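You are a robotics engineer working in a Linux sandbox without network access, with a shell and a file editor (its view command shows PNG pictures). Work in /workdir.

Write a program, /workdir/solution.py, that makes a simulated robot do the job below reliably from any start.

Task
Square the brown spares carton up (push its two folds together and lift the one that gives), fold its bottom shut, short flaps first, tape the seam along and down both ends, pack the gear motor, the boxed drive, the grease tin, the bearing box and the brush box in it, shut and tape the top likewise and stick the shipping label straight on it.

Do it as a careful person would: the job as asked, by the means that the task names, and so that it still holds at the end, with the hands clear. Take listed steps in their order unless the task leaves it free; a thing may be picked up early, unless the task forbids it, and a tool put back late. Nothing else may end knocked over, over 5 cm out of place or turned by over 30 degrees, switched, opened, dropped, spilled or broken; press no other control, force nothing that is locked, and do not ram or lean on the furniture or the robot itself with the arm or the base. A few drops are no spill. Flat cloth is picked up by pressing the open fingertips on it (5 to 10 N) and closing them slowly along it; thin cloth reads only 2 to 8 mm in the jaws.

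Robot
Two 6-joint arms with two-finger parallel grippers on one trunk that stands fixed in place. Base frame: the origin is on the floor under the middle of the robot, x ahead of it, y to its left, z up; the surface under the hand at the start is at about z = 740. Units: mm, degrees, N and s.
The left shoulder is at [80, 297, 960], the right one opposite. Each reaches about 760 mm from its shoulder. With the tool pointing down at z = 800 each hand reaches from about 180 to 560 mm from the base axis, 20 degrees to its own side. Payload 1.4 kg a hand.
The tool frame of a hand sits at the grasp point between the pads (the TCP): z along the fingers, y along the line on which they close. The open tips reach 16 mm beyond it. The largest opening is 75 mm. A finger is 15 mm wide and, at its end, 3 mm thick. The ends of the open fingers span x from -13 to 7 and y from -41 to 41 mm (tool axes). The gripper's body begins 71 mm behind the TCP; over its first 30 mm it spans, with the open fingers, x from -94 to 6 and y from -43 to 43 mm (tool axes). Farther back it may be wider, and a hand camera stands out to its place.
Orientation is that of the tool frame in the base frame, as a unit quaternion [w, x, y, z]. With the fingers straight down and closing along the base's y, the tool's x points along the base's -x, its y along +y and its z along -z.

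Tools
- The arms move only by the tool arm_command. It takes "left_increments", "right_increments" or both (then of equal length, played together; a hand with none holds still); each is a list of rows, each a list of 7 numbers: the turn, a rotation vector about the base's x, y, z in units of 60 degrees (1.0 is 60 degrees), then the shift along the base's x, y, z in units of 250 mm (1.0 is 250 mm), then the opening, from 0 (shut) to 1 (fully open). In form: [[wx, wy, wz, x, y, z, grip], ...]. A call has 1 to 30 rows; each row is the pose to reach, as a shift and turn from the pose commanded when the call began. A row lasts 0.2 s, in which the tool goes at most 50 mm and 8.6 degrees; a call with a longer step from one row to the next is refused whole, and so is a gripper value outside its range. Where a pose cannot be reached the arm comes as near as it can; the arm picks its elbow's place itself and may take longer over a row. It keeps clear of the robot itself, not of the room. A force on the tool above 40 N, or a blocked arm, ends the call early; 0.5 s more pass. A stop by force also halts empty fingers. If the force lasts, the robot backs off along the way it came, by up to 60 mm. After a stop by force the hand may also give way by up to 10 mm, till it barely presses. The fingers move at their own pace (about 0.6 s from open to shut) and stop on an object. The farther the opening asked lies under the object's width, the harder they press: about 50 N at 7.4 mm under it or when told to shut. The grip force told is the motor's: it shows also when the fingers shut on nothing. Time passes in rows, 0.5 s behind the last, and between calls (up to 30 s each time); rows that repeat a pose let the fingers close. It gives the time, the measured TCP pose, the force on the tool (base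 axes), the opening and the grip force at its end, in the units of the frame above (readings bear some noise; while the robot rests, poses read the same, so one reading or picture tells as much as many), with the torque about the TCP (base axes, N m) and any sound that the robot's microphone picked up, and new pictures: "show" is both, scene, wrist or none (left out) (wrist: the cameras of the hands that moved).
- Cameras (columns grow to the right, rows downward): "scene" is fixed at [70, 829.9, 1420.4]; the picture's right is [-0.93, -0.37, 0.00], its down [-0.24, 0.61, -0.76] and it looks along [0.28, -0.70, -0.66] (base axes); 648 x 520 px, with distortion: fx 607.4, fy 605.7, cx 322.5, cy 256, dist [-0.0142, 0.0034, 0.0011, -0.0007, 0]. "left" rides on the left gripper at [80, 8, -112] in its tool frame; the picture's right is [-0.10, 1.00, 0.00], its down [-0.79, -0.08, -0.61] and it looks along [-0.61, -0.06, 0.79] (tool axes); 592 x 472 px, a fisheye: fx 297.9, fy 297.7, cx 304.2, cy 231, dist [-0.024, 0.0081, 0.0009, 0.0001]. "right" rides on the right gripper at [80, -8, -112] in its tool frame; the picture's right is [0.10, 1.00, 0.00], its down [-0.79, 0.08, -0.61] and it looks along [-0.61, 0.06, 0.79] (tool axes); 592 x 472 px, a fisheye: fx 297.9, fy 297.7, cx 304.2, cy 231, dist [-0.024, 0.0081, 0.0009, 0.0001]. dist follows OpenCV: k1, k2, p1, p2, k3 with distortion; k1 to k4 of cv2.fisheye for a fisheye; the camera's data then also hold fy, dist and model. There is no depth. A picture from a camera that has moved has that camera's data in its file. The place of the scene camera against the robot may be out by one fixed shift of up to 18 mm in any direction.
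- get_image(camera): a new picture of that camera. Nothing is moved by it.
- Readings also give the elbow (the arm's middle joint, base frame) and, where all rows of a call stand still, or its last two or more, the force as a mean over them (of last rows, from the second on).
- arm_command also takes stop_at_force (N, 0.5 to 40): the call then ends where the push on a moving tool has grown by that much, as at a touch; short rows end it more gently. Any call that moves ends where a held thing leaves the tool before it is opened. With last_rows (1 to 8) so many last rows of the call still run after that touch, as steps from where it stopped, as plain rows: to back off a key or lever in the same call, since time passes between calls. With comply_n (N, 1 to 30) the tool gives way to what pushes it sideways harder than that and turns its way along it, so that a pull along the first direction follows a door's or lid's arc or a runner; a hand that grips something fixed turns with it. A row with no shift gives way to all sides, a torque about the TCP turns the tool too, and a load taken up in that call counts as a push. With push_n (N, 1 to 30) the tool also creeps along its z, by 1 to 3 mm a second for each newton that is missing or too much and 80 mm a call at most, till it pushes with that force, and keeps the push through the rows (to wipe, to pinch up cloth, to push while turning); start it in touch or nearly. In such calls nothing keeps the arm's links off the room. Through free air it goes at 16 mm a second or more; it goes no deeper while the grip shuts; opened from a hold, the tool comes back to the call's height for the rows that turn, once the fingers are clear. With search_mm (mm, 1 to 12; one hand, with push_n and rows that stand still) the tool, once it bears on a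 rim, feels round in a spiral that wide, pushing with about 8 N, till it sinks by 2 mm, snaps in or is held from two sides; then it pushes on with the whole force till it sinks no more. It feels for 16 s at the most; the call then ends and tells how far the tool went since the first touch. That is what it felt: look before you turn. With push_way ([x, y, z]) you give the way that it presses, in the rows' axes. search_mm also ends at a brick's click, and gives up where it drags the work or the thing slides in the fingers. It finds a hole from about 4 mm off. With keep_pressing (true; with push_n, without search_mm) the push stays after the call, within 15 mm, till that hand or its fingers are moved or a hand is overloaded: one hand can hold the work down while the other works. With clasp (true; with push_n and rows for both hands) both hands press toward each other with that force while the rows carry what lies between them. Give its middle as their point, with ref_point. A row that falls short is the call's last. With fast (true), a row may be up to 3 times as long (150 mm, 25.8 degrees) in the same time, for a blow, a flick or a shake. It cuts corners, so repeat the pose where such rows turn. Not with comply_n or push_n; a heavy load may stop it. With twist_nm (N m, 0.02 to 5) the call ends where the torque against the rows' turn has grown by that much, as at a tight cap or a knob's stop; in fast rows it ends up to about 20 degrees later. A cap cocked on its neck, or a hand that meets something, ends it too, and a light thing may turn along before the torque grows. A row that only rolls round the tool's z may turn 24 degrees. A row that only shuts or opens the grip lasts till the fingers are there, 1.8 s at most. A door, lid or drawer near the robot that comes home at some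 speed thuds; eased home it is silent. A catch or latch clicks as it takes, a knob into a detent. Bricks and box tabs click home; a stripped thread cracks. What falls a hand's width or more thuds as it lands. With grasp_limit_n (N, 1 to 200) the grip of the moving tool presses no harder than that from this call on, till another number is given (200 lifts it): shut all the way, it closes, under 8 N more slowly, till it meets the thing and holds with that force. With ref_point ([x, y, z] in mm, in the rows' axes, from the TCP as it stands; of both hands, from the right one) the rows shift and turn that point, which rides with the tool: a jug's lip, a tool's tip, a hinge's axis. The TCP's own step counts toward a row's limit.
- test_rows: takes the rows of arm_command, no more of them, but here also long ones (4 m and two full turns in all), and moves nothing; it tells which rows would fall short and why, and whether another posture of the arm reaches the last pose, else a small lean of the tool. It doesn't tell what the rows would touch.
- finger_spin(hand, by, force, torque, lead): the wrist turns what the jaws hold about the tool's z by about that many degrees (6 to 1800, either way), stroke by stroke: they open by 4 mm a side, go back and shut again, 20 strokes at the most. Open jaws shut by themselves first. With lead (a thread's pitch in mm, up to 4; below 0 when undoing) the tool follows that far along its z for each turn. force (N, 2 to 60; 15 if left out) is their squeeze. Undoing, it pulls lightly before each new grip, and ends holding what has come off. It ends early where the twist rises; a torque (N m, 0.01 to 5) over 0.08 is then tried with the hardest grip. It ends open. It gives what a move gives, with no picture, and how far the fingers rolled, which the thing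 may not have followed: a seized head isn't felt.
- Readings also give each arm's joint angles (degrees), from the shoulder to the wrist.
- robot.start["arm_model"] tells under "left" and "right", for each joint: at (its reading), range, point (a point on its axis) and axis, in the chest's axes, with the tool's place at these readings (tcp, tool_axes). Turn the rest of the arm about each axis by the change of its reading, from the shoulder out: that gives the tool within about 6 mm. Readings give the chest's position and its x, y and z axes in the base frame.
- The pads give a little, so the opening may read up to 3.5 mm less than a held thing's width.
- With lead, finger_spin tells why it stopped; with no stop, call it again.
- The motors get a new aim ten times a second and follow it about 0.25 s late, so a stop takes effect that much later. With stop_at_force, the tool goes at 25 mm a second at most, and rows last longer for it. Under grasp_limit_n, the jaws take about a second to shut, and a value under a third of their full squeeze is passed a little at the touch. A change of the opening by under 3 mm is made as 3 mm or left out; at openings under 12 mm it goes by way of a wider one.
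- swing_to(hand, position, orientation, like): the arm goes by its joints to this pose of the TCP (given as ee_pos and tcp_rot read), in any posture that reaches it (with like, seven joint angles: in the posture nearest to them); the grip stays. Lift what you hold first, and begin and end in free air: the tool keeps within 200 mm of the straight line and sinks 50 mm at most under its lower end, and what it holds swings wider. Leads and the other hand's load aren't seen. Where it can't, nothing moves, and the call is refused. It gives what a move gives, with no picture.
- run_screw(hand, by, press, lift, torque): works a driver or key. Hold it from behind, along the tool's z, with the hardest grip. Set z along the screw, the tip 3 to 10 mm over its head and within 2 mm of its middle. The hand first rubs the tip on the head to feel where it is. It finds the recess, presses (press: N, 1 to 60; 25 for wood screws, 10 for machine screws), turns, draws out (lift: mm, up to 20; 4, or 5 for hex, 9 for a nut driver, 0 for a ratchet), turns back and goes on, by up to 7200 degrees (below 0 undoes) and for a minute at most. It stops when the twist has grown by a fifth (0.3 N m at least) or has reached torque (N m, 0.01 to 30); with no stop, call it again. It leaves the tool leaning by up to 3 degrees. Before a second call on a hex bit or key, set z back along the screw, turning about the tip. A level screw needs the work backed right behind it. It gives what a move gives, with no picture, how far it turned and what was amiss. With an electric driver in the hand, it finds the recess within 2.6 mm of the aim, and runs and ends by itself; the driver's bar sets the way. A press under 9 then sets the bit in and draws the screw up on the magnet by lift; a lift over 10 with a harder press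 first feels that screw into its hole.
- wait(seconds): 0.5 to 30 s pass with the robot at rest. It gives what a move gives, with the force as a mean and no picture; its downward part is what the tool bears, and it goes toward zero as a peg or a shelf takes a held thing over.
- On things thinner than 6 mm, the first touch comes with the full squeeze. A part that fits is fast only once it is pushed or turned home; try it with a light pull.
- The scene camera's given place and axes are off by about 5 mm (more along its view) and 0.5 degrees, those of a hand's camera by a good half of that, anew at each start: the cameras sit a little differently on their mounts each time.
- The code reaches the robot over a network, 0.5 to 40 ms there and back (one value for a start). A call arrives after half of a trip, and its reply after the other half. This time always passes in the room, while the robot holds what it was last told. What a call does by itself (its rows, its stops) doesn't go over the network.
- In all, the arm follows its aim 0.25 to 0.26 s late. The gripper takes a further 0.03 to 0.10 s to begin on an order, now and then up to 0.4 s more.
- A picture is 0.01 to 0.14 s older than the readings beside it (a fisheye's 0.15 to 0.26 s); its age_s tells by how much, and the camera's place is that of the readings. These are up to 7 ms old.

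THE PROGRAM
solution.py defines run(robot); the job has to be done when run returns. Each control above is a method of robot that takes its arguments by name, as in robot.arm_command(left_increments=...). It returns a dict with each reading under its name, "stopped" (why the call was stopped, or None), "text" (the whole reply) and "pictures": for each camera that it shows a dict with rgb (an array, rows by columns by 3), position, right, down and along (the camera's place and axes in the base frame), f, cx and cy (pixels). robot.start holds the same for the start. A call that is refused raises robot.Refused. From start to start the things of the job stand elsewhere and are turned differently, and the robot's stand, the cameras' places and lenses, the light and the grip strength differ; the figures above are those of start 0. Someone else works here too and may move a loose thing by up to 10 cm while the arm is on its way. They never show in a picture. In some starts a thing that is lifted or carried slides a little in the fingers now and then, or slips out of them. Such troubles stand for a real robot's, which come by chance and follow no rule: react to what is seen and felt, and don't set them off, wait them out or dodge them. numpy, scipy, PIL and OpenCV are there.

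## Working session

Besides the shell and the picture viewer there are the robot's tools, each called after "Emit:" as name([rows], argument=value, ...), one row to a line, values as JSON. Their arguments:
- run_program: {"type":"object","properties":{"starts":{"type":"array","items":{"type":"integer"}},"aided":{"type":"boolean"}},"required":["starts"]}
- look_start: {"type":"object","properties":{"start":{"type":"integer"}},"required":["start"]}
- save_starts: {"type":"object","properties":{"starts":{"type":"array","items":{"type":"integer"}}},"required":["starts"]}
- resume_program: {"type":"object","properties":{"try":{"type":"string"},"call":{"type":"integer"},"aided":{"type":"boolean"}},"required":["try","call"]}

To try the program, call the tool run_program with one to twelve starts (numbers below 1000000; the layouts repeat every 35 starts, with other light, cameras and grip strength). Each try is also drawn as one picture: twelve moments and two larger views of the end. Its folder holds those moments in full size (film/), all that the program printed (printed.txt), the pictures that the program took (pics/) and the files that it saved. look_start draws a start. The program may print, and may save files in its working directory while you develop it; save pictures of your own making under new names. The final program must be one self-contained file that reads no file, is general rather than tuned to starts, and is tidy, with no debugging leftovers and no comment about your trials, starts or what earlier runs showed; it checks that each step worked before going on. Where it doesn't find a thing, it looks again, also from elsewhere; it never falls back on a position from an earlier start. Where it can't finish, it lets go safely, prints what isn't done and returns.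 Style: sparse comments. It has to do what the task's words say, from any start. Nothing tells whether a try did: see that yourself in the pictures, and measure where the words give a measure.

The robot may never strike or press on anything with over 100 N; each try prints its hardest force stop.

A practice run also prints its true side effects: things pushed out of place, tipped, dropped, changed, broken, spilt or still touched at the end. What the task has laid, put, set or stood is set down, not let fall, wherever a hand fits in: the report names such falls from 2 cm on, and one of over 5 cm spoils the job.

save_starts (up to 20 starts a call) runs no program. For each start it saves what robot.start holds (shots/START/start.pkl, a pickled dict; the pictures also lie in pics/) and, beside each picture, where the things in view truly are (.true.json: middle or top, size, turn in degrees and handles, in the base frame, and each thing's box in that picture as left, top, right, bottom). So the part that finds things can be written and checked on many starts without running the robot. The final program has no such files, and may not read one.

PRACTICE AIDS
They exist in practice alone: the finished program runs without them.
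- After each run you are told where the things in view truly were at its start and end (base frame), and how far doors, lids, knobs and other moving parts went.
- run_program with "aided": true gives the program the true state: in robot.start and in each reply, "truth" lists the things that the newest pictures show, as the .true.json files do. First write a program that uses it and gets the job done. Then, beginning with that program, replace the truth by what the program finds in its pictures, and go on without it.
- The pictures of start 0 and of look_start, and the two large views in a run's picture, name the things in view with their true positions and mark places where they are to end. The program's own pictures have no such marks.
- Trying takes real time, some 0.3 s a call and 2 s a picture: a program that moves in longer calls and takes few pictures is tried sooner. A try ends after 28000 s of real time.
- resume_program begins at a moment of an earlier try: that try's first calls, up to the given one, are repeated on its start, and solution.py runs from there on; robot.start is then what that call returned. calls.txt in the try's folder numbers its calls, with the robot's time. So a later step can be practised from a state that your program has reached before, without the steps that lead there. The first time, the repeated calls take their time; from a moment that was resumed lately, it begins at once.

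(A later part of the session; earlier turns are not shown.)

```bash
cd /workdir/src; cat world.py eyes.py
```

```text
# The things of the job. Sizes are given along their own direction, across it, and upward.

GOODS = ('gear motor', 'boxed drive', 'grease tin', 'bearing box', 'brush box')
SIZES = {'gear motor': (102, 40, 40), 'boxed drive': (85, 50, 32), 'grease tin': (50, 50, 40), 'bearing box': (42, 42, 28),
         'brush box': (56, 36, 22), 'label feeder': (118, 120, 75), 'flat carton': (261, 392, 13), 'tube': (261, 237, 167),
         'lying carton': (185, 167, 237)}
GUN_PARTS = (((-92, -17, 29), (61, 14, 15)), ((30, 9, 29), (60, 54, 29)), ((117, -33, 29), (37, 30, 29)))
LABEL, LABEL_ASIDE = vec(114, 76, 0), 33.0
HALF = vec(118.5, 83.5, 0)
FLAP = 80.0
STANDING, UPRIGHT, FLOOR = 921.5, 841.0, 747.0
# Where each of the goods is to lie, from the carton's middle: away from the robot, and to its left.
SLOTS = dict(zip(GOODS, ((42, -58), (38, 58), (-36, -74), (-36, 72), (-34, 0))))
LEANS = np.arange(-25, 66, 5.0)
SQUEEZE = dict(zip(GOODS, (30, 16, 22, 14, 12)))


def drum(centre, radius, height):
    return [(centre, (radius * .983, radius * .263, height / 2), rot(Z, turn)) for turn in range(0, 180, 30)]


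OUTLINES = {'gear motor': [((0, 0, 20), (40.5, 19.5, 19.5), EYE)],
            'grease tin': drum((0, 0, 20), 25, 40),
            'tape gun': [((-93, -17, 29), (60, 11, 13), EYE)] + drum((37, 8, 29), 53, 48),
            'label feeder': [((-26, 0, 75), (57, 38, .2), EYE)],
            'flat carton': [((0, 0, 7), (132, 196.5, .4), rot(-X, 1))]}


class Thing:
    def __init__(self, name, centre, az, base=TABLE):
        self.name, self.centre, self.az = name, vec(centre[0], centre[1], base), az

    def at(self, u, v=0, z=0):
        return self.centre + apply(rot(Z, self.az), vec(u, v, z))

    def boxes(self):
        if self.name == 'tape gun':
            return [(self.at(*c), rot(Z, self.az), vec(*half)) for c, half in GUN_PARTS]
        label = [(self.at(-26, 0, 75), rot(Z, self.az), LABEL / 2 + Z)] if self.name == 'label feeder' else []
        size = vec(*SIZES[self.name])
        return [(self.at(0, 0, size[2] / 2), rot(Z, self.az), size / 2)] + label

    def outline(self):
        """The boxes that make up what a camera sees of the thing."""
        if self.name not in OUTLINES:
            return self.boxes()
        return [(self.at(*c), rot(Z, self.az) @ axes, vec(*half)) for c, half, axes in OUTLINES[self.name]]

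    def varied(self, x):
        thing = copy(self)
        thing.centre, thing.az = self.centre + vec(*x[:2], 0), self.az + x[2]
        return thing


class Carton(Thing):
    """The carton on end. Its direction is that of the seam; even flaps are the short ones, and 90 degrees is shut."""
    taped = labelled = False

    def __init__(self, centre, az, hinge, flaps=(0, 0, 0, 0)):
        super().__init__('carton', centre, az)
        self.hinge, self.flaps, self.shear = hinge, np.array(flaps, float), 0.0

    def out(self, k):
        return heading(self.az + 90 * k)

    def facing(self, way):
        return max(range(4), key=lambda k: self.out(k) @ way)

    def lid(self, u=0, v=0, up=0):
        """A place on the shut flaps."""
        return self.at(u, v, self.hinge - TABLE + 3.5 + up)

    def crease(self, k):
        return self.centre + (HALF[k % 2] - 1.8) * self.out(k) + (self.hinge - TABLE - 3.8 * (1 - k % 2)) * Z

    def boxes(self, thick=1.8):
        """Walls and flaps; what they are made thicker by is added outside."""
        boxes = []
        for k in range(4):
            R, top, width = rot(Z, self.az + 90 * k + self.shear * (1 - k % 2)), self.crease(k), HALF[1 - k % 2]
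            top = self.centre + rot(Z, self.shear * (k % 2)) @ (top - self.centre)
            F = R @ rot(-Y, self.flaps[k])
            boxes += [(top - (top[2] - TABLE) / 2 * Z + (thick - 1.8) * R[:, 0], R, vec(thick, width, (top[2] - TABLE) / 2)),
                      (top + F @ vec(thick - 1.8, 0, FLAP / 2), F, vec(thick, width - 5, FLAP / 2))]
        return boxes

    def varied(self, x):
        carton = super().varied(x)
        carton.shear, carton.flaps = self.shear + x[3], self.flaps + x[4:]
        return carton

    def outline(self):
        bottom = [(self.at(0, 0, 4), rot(Z, self.az), vec(117, 82, 3))] if self.hinge == UPRIGHT else []
        return self.boxes() + bottom


class Lying(Thing):
    """The carton on its side with an open end toward the robot: the tube on a long wall, or the taped one on a short wall."""
    shear = 0.0

    def outline(self):
        length, _, height = SIZES[self.name]
        erect = Carton((0, 0), *((90, STANDING) if self.name == 'tube' else (0, UPRIGHT)))
        erect.shear = self.shear
        A = rot(Z, self.az) @ rot(-Y, 90)
        return [(self.at(length / 2, 0, height / 2 * cos(self.shear)) + A @ (c - TABLE * Z), A @ R, half) for c, R, half in erect.outline()]

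    def varied(self, x):
        thing = super().varied(x)
        thing.shear = self.shear + x[3]
        return thing


# Squaring, in the flat carton's axes. A hand chooses its lean and its place along the fold: these are the least, the most and the best.
FOLD_CHOICE = (-5, -30), (40, 20), (8, -5)


def stopping(angle, lean, start):
    """The shut left fingertips and their axes. At this slant their upper edge meets the fold between its two layers."""
    return start, rot(-X, 35.0 + 0 * angle) @ aimed(0, lean)


def lifting(angle, lean, start):
    """The middle between the open right fingertips, and their axes. One pad is on the rising fold, the other tip over the top wall."""
    aside, depth = np.interp(angle, (74, 90, 112, 136), (0, 6, 13, 24)), np.interp(angle, (30, 88), (0, 5))
    R = rot(X, 16.0 + 0 * angle) @ aimed(0, lean)
    return start + vec(0, 162 * (cos(2) - cos(angle)) - aside, 162 * (sin(angle) - sin(2)) - depth) + 35 * R[..., 1], R


def fold_poses(hand, x):
    if hand == 'left':
        return tipped(*stopping(vec(2, 90, 90), x[:, :1], vec(x[:, 1:], vec(206, 204, 170), 3)))[:2]
    return tipped(*lifting(vec(2, 45, 90), x[:, :1], vec(x[:, 1:], vec(-212, -198, -198), 3)))[:2]


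# The tape gun: where it is held, its roller and its centre of mass, and its shape as balls.
HANDLE, ROLLER, GUN_MASS = vec(-55, -17, 20), vec(141, -50, 29), vec(20, -10, 29)
GUN_WEIGHT, ROLLER_RADIUS = 3.8, 13.0
GUN_BALLS = np.array([(x, -17, 29, 17) for x in range(-138, -30, 26)] + [(37 + 26 * cos(a), 8 + 26 * sin(a), 29, 29) for a in range(0, 360, 45)]
                     + [(x, y, z, 14) for x, y in ((95, -18), (95, -45), (118, -22), (141, -50), (141, -14)) for z in (14, 44)], float)
WORKING_GRIP = aimed(180, 0)


# Seeing. A thing is found by its colours, and then its outline is fitted to the edges in the pictures.

def ramp(x, zero, one):
    return np.clip((x - zero) / (one - zero), 0, 1)


def look_up(image, pixels):
    if not pixels.size:
        return np.zeros(pixels.shape[:2] + image.shape[2:])
    return cv2.remap(np.float32(image), np.float32(pixels), None, cv2.INTER_LINEAR)


def stacked(boxes):
    return [np.array(part) for part in zip(*boxes)]


def edge_marks(boxes, step):
    """Points along the boxes' edges, as their box, the axis along the edge, and their place in half sizes."""
    marks = [(i, axis, *np.roll((t, a, b), axis)) for i, (_, _, half) in enumerate(boxes) for axis in range(3)
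             for n in [int(2 * half[axis] / step + .5)] for t in (2 * np.arange(n) + 1) / max(n, 1) - 1 for a in (-1, 1) for b in (-1, 1)]
    marks = np.array(marks)
    return marks[:, 0].astype(int), marks[:, 1].astype(int), marks[:, 2:]


def marked(boxes, marks):
    middle, axes, half = (part[marks[0]] for part in stacked(boxes))
    return middle + apply(axes, half * marks[2])


def cast(origin, rays, boxes):
    """How far each ray goes to the first box, and the normal of the face that it meets."""
    middle, axes, half = stacked(boxes)
    start = np.einsum('bi,bij->jb', origin - middle, axes)[:, None]
    slope = 1 / (rays @ axes.transpose(2, 1, 0) + 1e-12)
    centre, reach = -start * slope, half.T[:, None] * np.abs(slope)
    enter = (centre - reach).max(0)
    enter[(enter < 0) | (enter > (centre + reach).min(0))] = 1e6
    ray, box = np.arange(len(rays)), enter.argmin(1)
    return enter[ray, box], axes[box, :, (centre - reach)[:, ray, box].argmax(0)]


class View:
    """A hand camera's picture. `error` is the turn about the TCP and the shift by which the hand is off its readings."""

    def __init__(self, shot):
        self.shot, self.error = shot, np.zeros(6)
        logs = np.log(cv2.GaussianBlur(np.float32(shot['rgb']), (0, 0), .7) + 6)
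        rows, columns = logs.shape[:2]
        grey = np.median(logs[-50:-7, columns // 2 - 40:columns // 2 + 50], (0, 1))  # the gripper's body
        r, g, b = np.moveaxis(logs - grey + grey.mean(), -1, 0)
        light, warm, green = (r + g + b) / 3, r - b, g - (r + b) / 2
        self.tones = np.dstack([light, .7 * warm, green])
        self.free = self.uncovered([box for hand, pose in shot['poses'].items() for box in arm_boxes(hand, *pose)]) * (light > 2.4)
        plain = ramp(np.hypot(warm, 2 * green), .45, .25)
        table = vec(*np.meshgrid(np.arange(340, 620, 8), np.arange(-400, 500, 8)), TABLE)
        lights, usable = self.sample(light, table), self.sample(plain * self.free, table) > .9
        mat = np.median(lights[usable]) if usable.sum() > 30 else np.median(light[plain * self.free > .9])
        even = np.float32((np.abs(light - mat) < .3) * plain * self.free)
        mat = mat + cv2.blur(even * (light - mat), (90, 90)) / (cv2.blur(even, (90, 90)) + .02)
        bright = (light - mat) / np.clip(5.56 - mat, .3, .8)
        yellow, red = ramp(green - .2 * warm, .1, .2) * ramp(warm, .8, 1.1), ramp(-green, .1, .3) * ramp(warm, .3, .7)
        tin, blue = ramp(green + .5 * warm, .5, .7) * ramp(warm, .2, 0), ramp(-warm, .4, .8) * ramp(green + .3 * warm, .15, 0)
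        cloth = ramp(green - .3 * warm, .08, .2) * ramp(warm, .15, 0) * (1 - blue)
        card = ramp(warm - 1.2 * np.abs(green - .13 * warm), .15, .5) * (1 - yellow) * (1 - red)
        ground = np.maximum(ramp(np.hypot(warm, 2 * green), .7, .3) * ramp(light - mat, -.6, -.3) * ramp(bright, .45, .15),
                            cloth * (1 - tin) * ramp(bright, .45, .15))
        self.colours = dict(card=card, yellow=yellow, red=red, tin=tin, blue=blue,
                            white=plain * ramp(bright, .35, .7), dark=ramp(np.abs(warm) + np.abs(green), .5, .3) * ramp(mat - light, .35, .7),
                            gun=np.maximum(red, card * ramp(warm, .5, 1.1)), tape=card * ramp(warm, 1.15, 1.45), cloth=cloth, any=1 - ground)

    def uncovered(self, boxes):
        """The part of the picture that none of the boxes covers."""
        free, (eye, axes) = np.ones(self.tones.shape[:2], np.uint8), self.camera()
        for box in boxes:
            points = marked([box], edge_marks([box], max(box[2]) / 2.5))
            ahead = points[unit(points - eye) @ axes[:, 2] > .15]
            if len(ahead) > 2 and gaps(eye, 0, [box]) > 5:
                cv2.fillConvexPoly(free, cv2.convexHull(np.int32(self.project(ahead))), 0)
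        return np.float32(cv2.erode(free, np.ones((5, 5), np.uint8)))

    def camera(self, error=None):
        error = self.error if error is None else error
        R = rot(error[:3], norm(error[:3]))
        return self.shot['pivot'] + R @ (self.shot['position'] - self.shot['pivot']) + error[3:], R @ self.shot['axes']

    def project(self, points, error=None):
        (place, axes), shot = self.camera(error), self.shot
        x, y, z = np.moveaxis((points - place) @ axes, -1, 0)
        r = np.hypot(x, y) + 1e-9
        angle = np.minimum(np.arctan2(r, z), 1.7)
        scale = angle * np.polyval([*shot['dist'][3::-1], 1], angle ** 2) / r
        return vec(shot['cx'] + shot['f'] * scale * x, shot['cy'] + shot['fy'] * scale * y)

    def sample(self, image, points):
        """The picture at a grid of points."""
        return look_up(image, self.project(points))


class Fit:
    """Fits a thing's outline, and if `loose` the hands' errors too, to the edges in some views."""

    def __init__(self, views, thing, spread, loose=True, others=()):
        self.views, self.guess, self.others = views, thing, list(others)
        self.trust = np.linalg.inv(block_diag(np.diag(np.square(spread)), views[0].shot['calibration'].expected(views) * (1 if loose else 1e-8)))
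        self.prior = np.concatenate([np.zeros(len(spread))] + [view.error for view in views])
        self.x, self.count = self.prior.copy(), len(spread)
        self.marks = edge_marks(thing.outline(), 9 if thing.name in SPREADS else 4)
        colour = 'card' if thing.name in SPREADS else {'tape gun': 'gun', 'label feeder': 'white'}.get(thing.name, 'any')
        self.images = [np.float32(np.dstack([view.colours[colour], view.tones])) for view in views]

    @property
    def thing(self):
        return self.guess.varied(self.x[:self.count])

    @property
    def errors(self):
        return self.x[self.count:].reshape(-1, 6)

    def settled(self):
        """The views, with the errors that this fit has found in them."""
        for view, error in zip(self.views, self.errors):
            view.error = error
        return self.views

    def edges(self, reach):
        """For each view: the marks in sight, their normals in the picture, their weights, and how like an edge it looks along the normals."""
        boxes = self.thing.outline()
        points, along = marked(boxes, self.marks), stacked(boxes)[1][self.marks[0], :, self.marks[1]]
        for view, error, image in zip(self.views, self.errors, self.images):
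            eye = view.camera(error)[0]
            rays, far = unit(points - eye), norm(points - eye)
            seen = np.flatnonzero(cast(eye, rays, boxes + self.others)[0] > far - 1)
            across = unit(np.cross(rays[seen], along[seen]))
            (a, faces_a), (b, faces_b) = (cast(eye, unit(rays[seen] + s * .004 * across), boxes) for s in (1, -1))
            side = 1.0 * (a < 1e6) - (b < 1e6)
            pixels = view.project(points[seen], error)
            tangent = unit(view.project(points[seen] + along[seen], error) - pixels)
            normal = tangent[:, ::-1] * (1, -1)
            normal *= np.sign(dot(normal, view.project(points[seen] + across, error) - pixels))[:, None]
            keep = (side != 0) | (a < 1e6) & ((np.abs(dot(faces_a, faces_b)) < .8) | (np.abs(a - b) > .04 * far[seen]))
            lines = pixels[:, None] + np.arange(-reach - 2, reach + 3)[:, None] * normal[:, None]
            free = look_up(view.free, lines)
            keep &= free[:, reach:reach + 5].all(1)
            line = look_up(image, lines)
            step = (.4 * (line[:, 4:] - line[:, :-4]) + .6 * (line[:, 3:-1] - line[:, 1:-3])) * (free[:, 4:] * free[:, :-4])[..., None]
            contrast = norm(step[..., 1:])
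            contrast = contrast / (contrast + .1)
            like = np.where(side[:, None] == 0, contrast, .7 * np.maximum(side[:, None] * step[..., 0], 0) + .3 * contrast)
            weight = np.where(side == 0, .4, 1) * norm(np.cross(rays[seen], along[seen]))
            yield seen[keep], normal[keep], weight[keep], like[keep]

    def support(self):
        """How much of the outline the pictures bear out: as a sum in which the rest counts against it, and as a share."""
        weight, like = (np.concatenate(part) for part in zip(*((w, like.max(1)) for _, _, w, like in self.edges(1))))
        return weight @ (like - .4), weight @ (like > .45) / (weight.sum() + 2)

    def refine(self, widths=(22, 15, 10, 7, 5, 3.5, 2.5, 2, 1.5)):
        for width in widths:
            reach, steps = int(2 * width + 1), .2 * np.eye(len(self.x))
            moved = [marked(self.guess.varied((self.x + step)[:self.count]).outline(), self.marks) for step in (0 * self.x, *steps[:self.count])]
            slopes, offsets, weights = [], [], []
            for k, (seen, normal, weight, like) in enumerate(self.edges(reach)):
                view, error, rows = self.views[k], self.errors[k], np.arange(len(seen))
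                peak = (like[:, 1:-1] >= like[:, :-2]) & (like[:, 1:-1] > like[:, 2:])
                vote = peak * like[:, 1:-1] ** 2 * np.exp(-.5 * (np.arange(1 - reach, reach) / width) ** 2)
                best = vote.argmax(1)
                before, at, after = (like[rows, best + i] for i in range(3))
                offsets.append(best + 1 - reach + np.clip((after - before) / (4 * at - 2 * before - 2 * after + 1e-6), -.5, .5))
                weights.append(weight * vote[rows, best])
                pixels, slope = view.project(moved[0][seen], error), np.zeros((len(seen), len(self.x)))
                for i in range(self.count):
                    slope[:, i] = dot(view.project(moved[i + 1][seen], error) - pixels, normal) / .2
                for i in range(6):
                    slope[:, self.count + 6 * k + i] = dot(view.project(moved[0][seen], error + .2 * np.eye(6)[i]) - pixels, normal) / .2
                slopes.append(slope)
            J, r, w = (np.concatenate(part) for part in (slopes, offsets, weights))
            scale, change = max(1, width / 3), 0 * self.x
            for _ in range(5):
                Jw = J.T * w / (1 + ((r - J @ change) / scale / 1.5) ** 2) / scale ** 2 / 4
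                self.certainty = Jw @ J + self.trust
                change = np.linalg.solve(self.certainty, Jw @ r - self.trust @ (self.x - self.prior))
            self.x = self.x + change
        return self

    def scan(self, i, values):
        """Tries values for one of the thing's numbers and keeps the best."""
        def support(value):
            self.x[i] = value
            return self.support()[0] - .12 * min(abs(value), 30)

        self.x[i] = self.prior[i] = max(values, key=support)


# How far a guess of the carton may be out: in x, y and turn, then in shear and in its flaps.
SPREADS = {'flat carton': (25, 25, 10), 'tube': (25, 25, 10, 8), 'lying carton': (25, 25, 10, 1), 'carton': (25, 25, 10, 3, 12, 12, 12, 12)}
FINE = (5, 3.5, 2.5, 2, 1.5)
GRID = vec(*np.meshgrid(np.arange(100, 840, 4.0), np.arange(-760, 720, 4.0), indexing='ij'), TABLE)
# For each thing: its colour, the height at which that shows best, and the turn after which it looks the same.
LOOKS = {'flat carton': ('card', 10, 180), 'tape gun': ('red', 45, 360), 'label feeder': ('white', 75, 180), 'boxed drive': ('white', 30, 180),
         'bearing box': ('blue', 20, 90), 'brush box': ('yellow', 18, 180), 'grease tin': ('tin', 26, 1), 'gear motor': ('dark', 28, 180)}


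def from_above(views, colour, height=0, others=()):
    """How much of a colour the views show on a level plane over the GRID, leaving out what other things account for."""
    points, masks = GRID + height * Z, [view.free * view.uncovered(others) for view in views]
    steep = [unit(view.camera()[0] - points)[..., 2] ** 3 for view in views]
    shown = sum(w * view.sample(view.colours[colour] * mask, points) for view, mask, w in zip(views, masks, steep))
    return shown / (sum(w * view.sample(mask, points) for view, mask, w in zip(views, masks, steep)) + .05)


def footprint_fills(views, name, others, turns):
    """For each turn of a thing and each place on the GRID: how well its colour fills its footprint and no more."""
    colour, height, _ = LOOKS[name]
    own = np.float32(from_above(views, colour, height, others))
    shape = np.float32(from_above(views, 'any', height, others)) if colour in ('tin', 'dark') else own
    offsets = np.arange(-70, 71) * 4.0
    points = vec(*np.meshgrid(offsets, offsets, indexing='ij'), TABLE + height)
    for az in turns:
        gap = gaps(points, 0, [(c, R, half + 50 * Z) for c, R, half in Thing(name, (0, 0), az).outline()])
        inside, ring = (np.float32(part / part.sum()) for part in (gap < 0, (gap > 6) & (gap < 30)))
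        yield np.minimum(cv2.filter2D(shape, -1, inside - ring), 3 * cv2.filter2D(own, -1, inside))


def find(views, name, others, allowed, guess=None, loose=True):
    """The best fit of a thing among others, or None if nothing looks like it."""
    period = LOOKS[name][2]
    turns = np.arange(0, period, 12) - 90.0
    fills = np.array(list(footprint_fills(views, name, others, turns))) * allowed
    starts, left = [guess] if guess else [], fills.copy()
    for _ in range(5):
        k, i, j = np.unravel_index(left.argmax(), left.shape)
        starts.append(Thing(name, GRID[i, j], turns[k]))
        left[np.abs(wrap(turns - turns[k], period)) < 40, max(i - 3, 0):i + 4, max(j - 3, 0):j + 4] = 0

    def fill(thing):
        return fills[np.abs(wrap(turns - thing.az, period)) < 15][:, norm(GRID - thing.centre) < 18].max(initial=0)

    widths = (30, 22, 15, 10, 7) if name in SPREADS else (15, 10, 7) if loose else (7,)
    fits = [Fit(views, thing, (30, 30, 15), loose, others).refine(widths + FINE) for thing in starts]
    share, filled, fit = max(((fit.support()[1], fill(fit.thing), fit) for fit in fits), key=lambda found: found[0] + found[1])
    NOTE('find', name, share, filled)
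    return fit if share > .35 and filled > .2 or guess and share > .75 else None


def table_corner(views):
    """The table's near right corner, from where its green cloth begins."""
    cloth = cv2.blur(from_above(views, 'cloth'), (3, 3))
    front, right = (np.argmax(line[4:] - line[:-4] - .002 * np.arange(len(line) - 4)) + 2 for line in (
        cloth[:80].mean(1) / cloth[:80].mean(1).max(), cloth[60:130, :90].mean(0)))
    return GRID[front, right]


def on_table(points, corner):
    """How far points lie inside the working part of the table."""
    x, y, _ = np.moveaxis(points - corner, -1, 0)
    return np.minimum(np.minimum(x, 500 - x), y)


def find_all(flat):
    """The table's corner, and whichever things can be found in the views to which the flat carton was fitted."""
    views = flat.settled()
    corner, things = table_corner(views), {'carton': flat.thing}
    for name in list(LOOKS)[1:]:
        fit = find(views, name, [box for thing in things.values() for box in thing.boxes()], on_table(GRID, corner) > -20, loose=False)
        if fit:
            things[name] = fit.thing
    return corner, things


def displaced(views, guess):
    """The guess, shifted and turned to where it covers the most card."""
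    boxes = guess.outline()
    points = marked(boxes, edge_marks(boxes, 60)) - guess.centre
    tries = vec(*np.meshgrid(*[np.arange(-130, 131, 13)] * 2, np.arange(-32, 33, 8))).reshape(-1, 3)
    points = guess.centre + (tries * (1, 1, 0))[:, None] + points @ np.swapaxes(rot(Z, tries[:, 2]), 1, 2)
    cover = sum(view.sample(cv2.blur(view.colours['card'] * view.free + .5 * (1 - view.free), (15, 15)), points).mean(1) for view in views)
    return guess.varied(np.concatenate([tries[cover.argmax()], 0 * np.array(SPREADS[guess.name][3:])]))


def fit_carton(views, guess, others):
    """The best of several fits of the carton, begun round the guess or, failing that, farther off. None if none holds."""
    def fitted(start, first):
        fit = Fit(views, start, SPREADS[guess.name], others=others).refine(first + (7, 5))
        for i in range(4, fit.count):
            fit.scan(i, np.arange(-70, 106, 5) - guess.flaps[i - 4])
        return fit.refine((7,) + FINE)

    fits = [fitted(guess, first) for first in ((15, 10), (36, 28, 22, 15, 10))]
    if max(fit.support()[1] for fit in fits) < .8:
        fits += [fitted(displaced(views, guess), first) for first in ((15, 10), (36, 28, 22, 15, 10))]
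    fit = max(fits, key=lambda fit: fit.support()[0])
    NOTE('fit', guess.name, fit.support()[1])
    return fit if fit.support()[1] > .6 else None


def tape_end(view, guess, A):
    """How far to the side of and above a guessed place the gun's roller is seen, by the tape that runs round it."""
    aside, up = np.meshgrid(np.arange(-64, 65.0), np.arange(-50, 51.0))
    image = view.sample(view.colours['tape'] * view.free, guess + vec(0, aside, up) @ A.T)
    inside = (np.abs(aside) < 24) & (np.abs(up + 2) < 11)
    ring = (np.abs(aside) < 34) & (np.abs(up + 7) < 16) & ~inside
    fill = cv2.filter2D(image, -1, np.float32(inside / inside.sum() - ring / ring.sum())) * (np.abs(aside) < 32) * (np.abs(up) < 26)
    NOTE('roller', fill.max())
    return vec(0, aside.flat[fill.argmax()], up.flat[fill.argmax()]) if fill.max() > .4 else None


def is_taped(views, carton):
    """Whether the seam is of a warmer colour than the flaps beside it, over all its length."""
    points = carton.lid(np.linspace(-100, 100, 9)[:, None], vec(-8, 0, 8, -60, -45, 45, 60))
    tones = [view.sample(view.tones[..., 1], points) for view in views]
    warmer = np.max([np.median(tone[:, :3], 1) - np.median(tone[:, 3:], 1) for tone in tones], 0)
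    return carton.flaps[1::2].min() > 65 and warmer.min() > .15


def is_labelled(views, carton):
    points = carton.lid(*np.meshgrid(np.arange(-116, 117, 4), np.arange(-82, 83, 4)))
    return max(view.sample(view.colours['white'], points).sum() for view in views) * 16 > .35 * LABEL[0] * LABEL[1]
```

```bash
cd /workdir/src; sed -n 1,400p job.py
```

```text
class Job:
    def __init__(self, robot):
        self.arms = Arms(robot)
        self.things, self.corner, self.packed = {}, None, []
        self.gun_home = self.gun_grip = self.first_grip = self.label_grip = None
        self.guesses = []  # how else the carton may lie, should the move that is under way fail
        self.load = None  # the hand that holds a loose thing, the thing as it lay, and a way to put it back

    @property
    def carton(self):
        return self.things['carton']

    def boxes(self, *skip):
        rear = block(self.corner + vec(720, 700, 0), 0, (400, 2000, 240))
        return [rear] + [box for name, thing in self.things.items() if name not in skip for box in thing.boxes()]

    def travel(self, skip=(), loads=None, **goals):
        self.arms.travel(goals, self.boxes(*skip), loads)

    def best(self, hand, poses, lo, hi, opening=0, skip=(), cost=None, enough=15, extra=(), load=None):
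        """The choice within bounds for which a run of poses is easiest to take."""
        boxes = TRUNK + self.boxes(*skip) + list(extra)
        balls = hand_balls(opening) if load is None else np.vstack([hand_balls(opening), load])

        def score(x):
            return np.minimum(ease(hand, *poses(x), balls, boxes).min(-1), enough) - (cost(x) if cost else 0)

        x = search(score, lo, hi, size=120)[0]
        return x, ease(hand, *poses(x[None]), balls, boxes).min()

    # Looking

    def views(self, *hands):
        return [View(self.arms.picture(h)) for h in hands]

    def survey(self):
        views = []
        for az, r, z, tilt in ((0, 110, 1135, 10), (20, 170, 1150, 18), (-14, 200, 1155, 20), (5, 270, 1130, 28), (-30, 150, 1140, 15)):
            goals = {}
            for h in HANDS:
                R = aimed(az * SIDE[h], tilt)
                goals[h] = vec(60, 300 * SIDE[h], z) + r * heading(az * SIDE[h]) - R @ CAMERA[h], R, 0
            self.arms.travel(goals, [])
            views += self.views(*HANDS)
            flat = len(views) > 4 and find(views, 'flat carton', [], 1)
            if flat:
                self.corner, self.things = find_all(flat)
                if len(self.things) == len(LOOKS):
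                    return self.arms.calibration.learn(flat)
        found, self.things = [thing.name for thing in self.things.values()], {}
        raise Failed('not found: ' + ', '.join(name for name in LOOKS if name not in found))

    def look(self, target, far=340, tilt=38, swing=0):
        """Views of a point from both sides."""
        goals = {}
        for h in HANDS:
            az = azimuth(target - vec(100, 400 * SIDE[h], 0)) + swing * SIDE[h]
            goals[h] = self.arms.viewpoint(h, target, self.boxes(), az, tilt, far, goals.get(OTHER[h]))
        self.travel(**goals)
        return self.views(*HANDS)

    def others(self, name):
        return [box for other, thing in self.things.items() if other != name for box in thing.boxes()]

    def update_carton(self, views):
        fits = []
        for guess in [self.carton] + self.guesses[::-1]:
            fits += filter(None, [fit_carton(views, guess, self.others('carton'))])
            if fits and fits[-1].support()[1] > .8:
                break
        if not fits:
            return False
        fit = max(fits, key=lambda fit: fit.support()[0])
        self.things['carton'], self.guesses = fit.thing, []
        if fit.support()[1] > .75:
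            self.arms.calibration.learn(fit)
        fit.settled()
        return True

    def confirm_carton(self, within, hands=HANDS):
        """A last look from where the hands are."""
        before = self.carton
        self.update_carton(self.views(*hands))
        if norm(self.carton.centre - before.centre) > within:
            raise Failed('the carton has moved')
        return self.carton

    def see_carton(self):
        c = self.carton
        target = c.lid() if c.name == 'carton' else c.at(-35, 0, .7 * SIZES[c.name][2])
        for far, tilt, swing in ((400 if c.name == 'lying carton' else 340, 38, 0), (430, 28, 25), (400, 45, -20)):
            views = self.look(target, far, tilt, swing)
            if self.update_carton(views):
                c = self.carton
                if c.name == 'carton' and (c.taped or is_taped(views, c)):
                    c.taped, c.labelled, c.flaps[:] = True, is_labelled(views, c), 90
                return
        raise Failed('the carton is not as it should be')

    def spot(self, name, views, within=130):
        """Brings the place of a loose thing up to date. Tells whether it was seen."""
        old = self.things[name]
        fit = find(views, name, self.others(name), norm(GRID - old.centre) < within, old)
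        if fit:
            self.things[name] = Thing(name, fit.thing.centre, old.az + wrap(fit.thing.az - old.az, LOOKS[name][2]))
        return bool(fit)

    def confirm(self, name, hand, within):
        before = self.things[name]
        if not self.spot(name, self.views(hand)) or norm(self.things[name].centre - before.centre) > within:
            raise Failed('the %s has moved' % name)

    def find_again(self, name):
        return any(self.spot(name, self.look(self.things[name].centre, *view), within)
                   for within, *view in ((150, 300, 20, 0), (350, 380, 30, 35), (550, 380, 25, -35)))

    def work_place(self, ahead=385):
        """The spot nearest the middle of both arms' reach where the carton can be turned."""
        boxes = self.boxes('carton') + (self.gun_home.boxes() if self.gun_home else [])

        def score(x):
            p = vec(x[:, 0], x[:, 1], TABLE + 10)
            return np.minimum(gaps(p, 165, boxes), 0) + 3 * np.minimum(on_table(p, self.corner) - 105, 0) - .3 * norm(x - (ahead, 0))

        return vec(*search(score, (300, -150), (600, 200))[0], TABLE)

    # Squaring

    def slide_flat(self):
        """Drags the flat carton under two fingertips to where both hands have room at its folds."""
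        arms, boxes = self.arms, TRUNK + self.boxes('carton')
        rim, share = marked(self.carton.boxes(), edge_marks(self.carton.boxes(), 25)) - self.carton.centre, np.linspace(0, 1, 5)[:, None]
        rim = rim[rim[:, 2] > 5]

        def score(x):
            flat = self.carton
            centre, A = vec(x[:, :1], x[:, 1:2], TABLE), rot(Z, x[:, 2:3])
            rooms = [ease(h, centre + apply(A, p), A @ R, hand_balls(70 * k), boxes).min(-1)
                     for k, h in enumerate(HANDS) for p, R in [fold_poses(h, x[:, 3 + 2 * k:5 + 2 * k])]]
            swept = (flat.centre + share * (centre - flat.centre))[:, :, None] + rim @ np.swapaxes(rot(Z, share.T * (x[:, 2:3] - flat.az)), -1, -2)
            clear = gaps(swept, 0, boxes[len(TRUNK):]).min(-1)
            rooms += [clear[:, -1], clear.min(1) - clear[:, 0] + 25, on_table(centre[:, 0], self.corner) - 85]
            return -np.maximum(20 - np.array(rooms), 0).sum(0) - np.abs(x - (385, 0, 0, *FOLD_CHOICE[2] * 2)) @ (.05, .02, .15, .2, .1, .2, .1)

        x, room = search(score, (300, -200, -30, *FOLD_CHOICE[0] * 2), (600, 200, 30, *FOLD_CHOICE[1] * 2), size=180, rounds=12)
        goal = Thing('flat carton', x, x[2])
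        along = np.clip(400 - (x[0] + self.carton.centre[0]) / 2, -40, 45)
        self.note('slide', x, room, 'from', self.carton.centre[:2], self.carton.az)

        def at(place, up=0, press=0, drag=0):
            points = [[flat.at(along, 135 * SIDE[h], 10 + up) for flat in (place, self.carton, goal)] for h in HANDS]
            return [pushing(h, p, aimed(place.az - 15 * SIDE[h], 6), drag * unit(end - start) * ramp(norm(end - start), 0, 30) - press * Z) for h, (p, start, end) in zip(HANDS, points)]

        for _ in range(3):
            flat = self.carton
            if norm(flat.centre - goal.centre) < 16 and abs(flat.az - goal.az) < 5:
                return
            self.travel(**dict(zip(HANDS, at(flat, 45))))
            self.confirm_carton(25)
            arms.both([at(flat, 10), at(flat, 0, 8)], speed=50)
            arms.both([at(flat, 0, 8, 3), at(goal, 0, 8, 3)], speed=50)
            self.note('dragged', [(arms.tip(h) - goal.centre) @ rot(Z, goal.az) for h in HANDS])
            arms.both([at(goal), at(goal, 45)], speed=60)
            self.things['carton'] = goal
            self.see_carton()

    def square(self):
        """The left fingertips stop one fold. A right pad pushes and lifts the other, and bends the tube well past square."""
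        self.slide_flat()
        arms, flat = self.arms, self.carton

        def choose(hand, opening):
            def poses(x):
                p, R = fold_poses(hand, x)
                return flat.centre + p @ rot(Z, flat.az).T, rot(Z, flat.az) @ R

            return self.best(hand, poses, *FOLD_CHOICE[:2], opening, ['carton'], lambda x: np.abs(x - FOLD_CHOICE[2]) @ (.2, .15))

        (x, room), (y, more) = choose('left', 0), choose('right', 70)
        self.note('square', x, room, y, more)
        A, C = vec(x[1], 206, 0), vec(y[1], -208, 0)

        def waypoint(hand, point, R, force):
            turn = rot(Z, flat.az)
            return pushing(hand, flat.at(*point), turn @ R, turn @ force, 70 / 75 * (hand == 'right'))

        def at(angle, push, press=0, stand=10, by=0 * Z):
            way = vec(0, cos(.41 * angle), -sin(.41 * angle))
            return (waypoint('left', *stopping(angle, x[0], A + by), -push * way * Y - stand * Z),
                    waypoint('right', *lifting(angle, y[0], C + by), push * way - press * Z))

        def tips():
            return (np.stack([arms.tip('left'), arms.tip('right') - 35 * arms.pose('right')[1][:, 1]]) - flat.centre) @ rot(Z, flat.az)

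        self.travel(**dict(zip(HANDS, at(2, 0, 0, 0, 70 * Z))))
        flat = self.confirm_carton(25)
        arms.both([at(2, 0, 0, 0, 20 * Z)], speed=80)
        arms.both([at(2, 0, 4, 8)], speed=30)
        A, floor = tips()
        for height in (8, 6, 10, 4):  # the pad's edge has to meet the fold between its two layers, or the carton stays flat
            C = floor + height * Z
            arms.track({'right': at(2, 0)[1]}, within=1, tries=2, most=3)
            arms.shift('right', 42 * heading(flat.az + 90), speed=35)
            A, C = tips()
            arms.both([at(2, 7)], speed=50)
            span = norm(np.subtract(*tips()))
            arms.both([at(*stage) for stage in ((3, 12), (4.5, 17), (4.5, 22), (7, 22), (11, 22), (18, 17), (30, 10), (45, 7))], speed=40)
            self.note('opened', height, span, span - norm(np.subtract(*tips())))
            if span - norm(np.subtract(*tips())) > 14:
                break
            arms.both([at(14, 7), at(2, 4), at(2, 0)], speed=60)
        else:
            raise Failed('the carton does not open')
        self.guesses = [flat, Lying('tube', flat.at(0, 77), flat.az)]
        arms.both([at(65, 5), at(88, 3.5)], speed=60)
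        shift = float(np.clip((self.work_place() - flat.at(0, 77)) @ heading(flat.az + 90), -170, -50)) * Y
        arms.both([at(88, 3.5, 0, 0, 10 * Z), at(88, 3.5, 0, 0, 10 * Z + shift), at(90, 3, 9, 0, shift)], speed=70)
        self.things['carton'] = Lying('tube', flat.at(*(77 * Y + shift)), flat.az)
        self.watch('shifted')
        arms.move({'left': [at(90, 0, 0, 0, shift + by)[0] for by in ((0, 30, 25), (-40, 60, 200), (-60, 150, 220))]}, speed=180)
        arms.move({'right': [at(*stage, by=shift)[1] for stage in ((100, 2.5, 8), (112, 1.5, 7), (124, 1, 7), (136, 1, 8))]}, speed=60)
        self.watch('over')
        arms.ask('wait', seconds=8)
        arms.move({'right': [at(angle, 0, press, by=shift)[1] for angle, press in ((124, 3), (112, 2), (100, 1), (88, 0))]
                   + [at(88, 0, by=shift + vec(0, -25, 60))[1]]}, speed=80)
        self.guesses = []
        self.see_carton()

    def stand_up(self):
        """Tips the lying tube over its far end by its upper long flap, so that its bottom comes up."""
        arms, tube, place = self.arms, self.carton, self.work_place()
        pivots = tube.at(131), place - HALF[1] * X
        # Each stage: the tube's tilt, the share of the way, the lift, the flap's bend, and how far the fingers are over its edge.
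        tilt, share, lift, bend, depth = np.array([(0, 0, 0, 32, -32), (0, 0, 0, 32, 18), (15, 0, 0, 17, 18), (31, 0, 0, 0, 18), (31, 0, 25, 0, 18),
                                                   (50, .5, 25, 0, 18), (70, 1, 25, 0, 18), (70, 1, 0, 0, 18), (80, 1, 0, 0, 18), (90, 1, 0, 0, 18),
                                                   (90, 1, 0, 0, -28)], float).T[..., None]

        def poses(x, s):
            A = rot(Z, tube.az * (1 - share[:, 0])) @ rot(Y, tilt[:, 0])
            F = A @ rot(Y, bend[:, 0])
            aside = s * (x[:, 1:] + (18 - depth.T) * sin(x[:, :1]))
            p = pivots[0] + share * (pivots[1] - pivots[0]) + lift * Z + apply(A, vec(-262, aside, 165))
            return p + depth * F[..., 0], F @ rot(Z, -s * x[:, :1]) @ frame(X, s * Y)

        options = {h: self.best(h, partial(poses, s=SIDE[h]), (0, -25), (60, 60), 60, ['carton'], lambda x: np.abs(x - (30, 0)) @ (.1, .15)) for h in HANDS}
        hand = max(HANDS, key=lambda h: options[h][1] - .1 * options[h][0][1])
        self.note('stand', options)
        way = list(zip(*(a[0] for a in poses(options[hand][0][None], SIDE[hand]))))
        self.rest(OTHER[hand])
        self.travel(**{hand: (*way[0], .8)})
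        arms.move({hand: [(*way[1], .8), (*way[1], .5), (*way[2], .35), (*way[3], .2)]}, speed=70)
        self.pinch(hand)
        self.guesses = [Carton(place, 90, STANDING)]
        arms.move({hand: [(*pose, 0) for pose in way[4:7]]}, speed=80)
        arms.move({hand: [(*pose, 0) for pose in way[7:10]]}, speed=50)
        self.release(hand, way[10], self.guesses[0])

    def pinch(self, *hands):
        self.arms.move({h: [(*self.arms.aim(h)[:2], 0)] for h in hands}, hold=3, grasp_limit_n=200)
        if not all(1.2 < self.arms.opening(h) < 6 for h in hands):
            raise Failed('no flap between the fingers at %.1f mm' % self.arms.opening(hands[0]))

    def release(self, hand, away, carton):
        """Lets go of the carton where it has been set down, and looks at it."""
        self.things['carton'], self.guesses = carton, []
        self.arms.grip(hand, .5)
        self.arms.move({hand: [(*away, .5)]})
        self.see_carton()

    def rest(self, *hands):
        goals = {}
        for h in hands:
            goals[h] = vec(290, 290 * SIDE[h], 1040), aimed(-15 * SIDE[h], 25), 0
        self.travel(**goals)

    def turn_carton(self, az, ahead):
        """Carries the carton by an upright long flap to the work place, with its seam toward az."""
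        arms, c, place = self.arms, self.carton, self.work_place(ahead)
        share = np.linspace(0, 1, 7)
        skew, along = (g.reshape(-1, 1) for g in np.meshgrid(np.arange(-10, 56, 5.0), np.arange(-45, 46, 15.0)))
        boxes, options = TRUNK + self.boxes('carton'), []
        for hand, k, back, by in product(HANDS, (1, 3), (0, 180), wrap(az - c.az, 180) + vec(-180, 0, 180)):
            if abs(by) < 125:
                p = c.centre + share[:, None] * (place - c.centre) + apply(rot(Z, by * share), c.crease(k) - c.centre + 60 * Z + along[..., None] * c.out(0))
                R = aimed(c.az + back + by * share, skew)
                room = np.minimum(ease(hand, p + 12 * Z, R, hand_balls(50), boxes).min(-1), ease(hand, p[:, 0], R[:, 0], PALM, c.boxes()))
                room = np.minimum(room, joints_for(hand, p[:, ::6] + 50 * Z, R[:, ::6])[1].min(-1) + 5)
                score = np.minimum(room, 15) - .08 * np.abs(along[:, 0]) - .02 * abs(by) - .03 * np.abs(skew[:, 0])
                i = score.argmax()
                options.append((score[i], hand, p[i], R[i], by))
        score, hand, p, R, by = max(options, key=lambda option: option[0])
        self.note('turn', score, hand, by)
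        self.rest(OTHER[hand])
        self.travel(**{hand: (p[0] + 50 * Z, R[0], .65)})
        arms.move({hand: [(p[0], R[0], .65)]}, speed=70)
        self.pinch(hand)
        self.guesses = [Carton(c.centre + f * (place - c.centre), wrap(c.az + f * by - 45, 180) + 45, c.hinge, c.flaps) for f in (.33, .67, 1)]
        arms.move({hand: [(a + 14 * Z, b, 0) for a, b in zip(p, R)]}, speed=80, turn=30)
        arms.move({hand: [(p[-1], R[-1], 0)]}, speed=30)
        self.release(hand, (p[-1] + 50 * Z, R[-1]), self.guesses[-1])

    # Folding

    def fork(self, hand, x, inward, up, lean):
        """Open jaws at a hand's flap: the upper fingertip folds it, the lower one centres the carton from outside the wall."""
        c, s = self.carton, SIDE[hand]
        k = c.facing(s * Y)
        S = aimed(azimuth(-c.out(k)), lean, -90 * s)
        R = S @ rot(-Y, x[:, 1:])
        upper = c.crease(k) - inward[:, None] * c.out(k) + up[:, None] * Z + x[:, :1, None] * S[..., 0]
        return upper - TIP * R[..., 2] - 38 * R[..., 1] * np.sign(R[..., 2:, 1]), R

    def fold_pair(self, deep, dwell=.5):
        """Folds the flaps to the left and right together, as far as the last of the given stages, and lets go."""
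        arms, c = self.arms, self.carton
        splayed = bool(c.flaps[[c.facing(Y), c.facing(-Y)]].min() < -12)
        there = [(-72, 50, 45)] * splayed + [(-30, 50, 45), (0, 48, 45), (28, 47, 45), (48, 42, 45), (54, 20, 42)] + deep
        stages = np.array(there + deep[-2::-1] + [(52, 15, 38), (40, 50, 42), (5, 80, 42), (-35, 85, 45)], float)
        boxes = TRUNK + self.boxes('carton') + [box for k in range(4) if k % 2 != c.facing(Y) % 2 for box in c.boxes()[2 * k:2 * k + 2]]

        def score(x):
            room = [ease(h, *self.fork(h, x[:, (0, 1 + i)], *stages.T), hand_balls(75), boxes).min(-1) for i, h in enumerate(HANDS)]
            return np.minimum(np.minimum(*room), 14) - np.abs(x - (15, 0, 0)) @ (.08, .08, .08)

        x, room = search(score, (0, -10, -10), (50, 30, 30), size=60, rounds=5)
        self.note('fork', x, room)
        ways = {h: [(p, R, 1) for p, R in zip(*(a[0] for a in self.fork(h, x[None, (0, 1 + i)], *stages.T)))] for i, h in enumerate(HANDS)}
        last = len(there) - 1
        self.travel(**{h: way[0] for h, way in ways.items()})
        arms.move({h: way[1:2] for h, way in ways.items()}, speed=70)
        for k in range(2, last):
            arms.track({h: way[k] for h, way in ways.items()}, tries=1)
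        arms.track({h: way[last] for h, way in ways.items()}, within=2.5, tries=4)
        arms.ask('wait', seconds=dwell)
        self.watch('over')
        arms.move({h: way[last + 1:] for h, way in ways.items()}, speed=90)

    def fold_short(self):
        self.fold_pair([(54, 0, 35), (48, -24, 27), (44, -33, 23) if self.packed else (34, -44, 19)], 5)
        self.carton.flaps[::2] = 88
        self.see_carton()

    def bending(self, hand, stages, lo, hi, best):
        """Poses for pinching the flap on a hand's side, at stages (the flap's angle, the distance from its crease)."""
        c, s = self.carton, SIDE[hand]
        k = c.facing(s * Y)
        angle, up = np.array(stages, float).T
        F = rot(Z, c.az + 90 * k) @ rot(-Y, angle)

        def poses(x):
            return c.crease(k) + apply(F, vec(0, s * x[:, 1:], up)), F @ aimed(-90 * s, x[:, :1])

        x, room = self.best(hand, poses, lo, hi, 30, ['carton'], lambda x: np.abs(x - best) @ (.1, .1))
        self.note('bend', x, room)
        return list(zip(*(a[0] for a in poses(x[None]))))

    def start_long_flap(self):
        """Bends the left long flap over the short ones, while the right hand's open fingers between them hold both down."""
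        arms, c = self.arms, self.carton
        k = c.facing(Y)
        bent = Carton(c.centre, c.az, c.hinge, 30 * (np.arange(4) == k)).boxes()

        def poses(x):
            return tipped(c.at(0, 0, c.hinge - TABLE + vec(105, 25, -17)) - x[:, 1:, None] * c.out(k), aimed(azimuth(c.out(k)), x[:, :1]).repeat(3, 1))[:2]

        x, room = self.best('right', poses, (15, 0), (35, 30), 75, ['carton'], extra=bent[2:4] + bent[6:], enough=30)
        self.note('start', x, room)
        hold = [(p, R, 1) for p, R in zip(*(a[0] for a in poses(x[None])))]
        way = self.bending('left', [(0, 120), (0, 62), (28, 62), (42, 62), (57, 62), (28, 62), (28, 125)], (45, 75), (60, 95), (52, 90))

        def go(stages, grip):
            arms.move({'left': [(*way[k], grip) for k in stages]}, speed=70, turn=25)

        self.travel(right=hold[0], left=(*way[0], .6))
        go([1], .6)
        self.pinch('left')
        arms.move({'right': hold[1:]}, speed=50)
        self.watch('wedged')
        go([2], 0)
        self.watch('started')
        arms.move({'right': [hold[1], hold[0], (hold[0][0] - 110 * c.out(k) + 20 * Z, *hold[0][1:])]}, speed=100)
        go([3, 4], 0)
        self.watch('bent')
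        go([5], 0)
        go([5, 6], .4)
        c.flaps[k] = 30
        self.see_carton()

    def fold_long(self):
        self.fold_pair([(55, 10, 38), (55, 2, 35)])
        self.carton.flaps[1::2] = 50
        self.see_carton()

    def pinning(self, along, force=0, up=0):
        """The left hand's open fingers on both long flaps."""
        c = self.carton
        return pushing('left', c.lid(along, 0, up), aimed(c.az, 29), -force * Z, 1)
```

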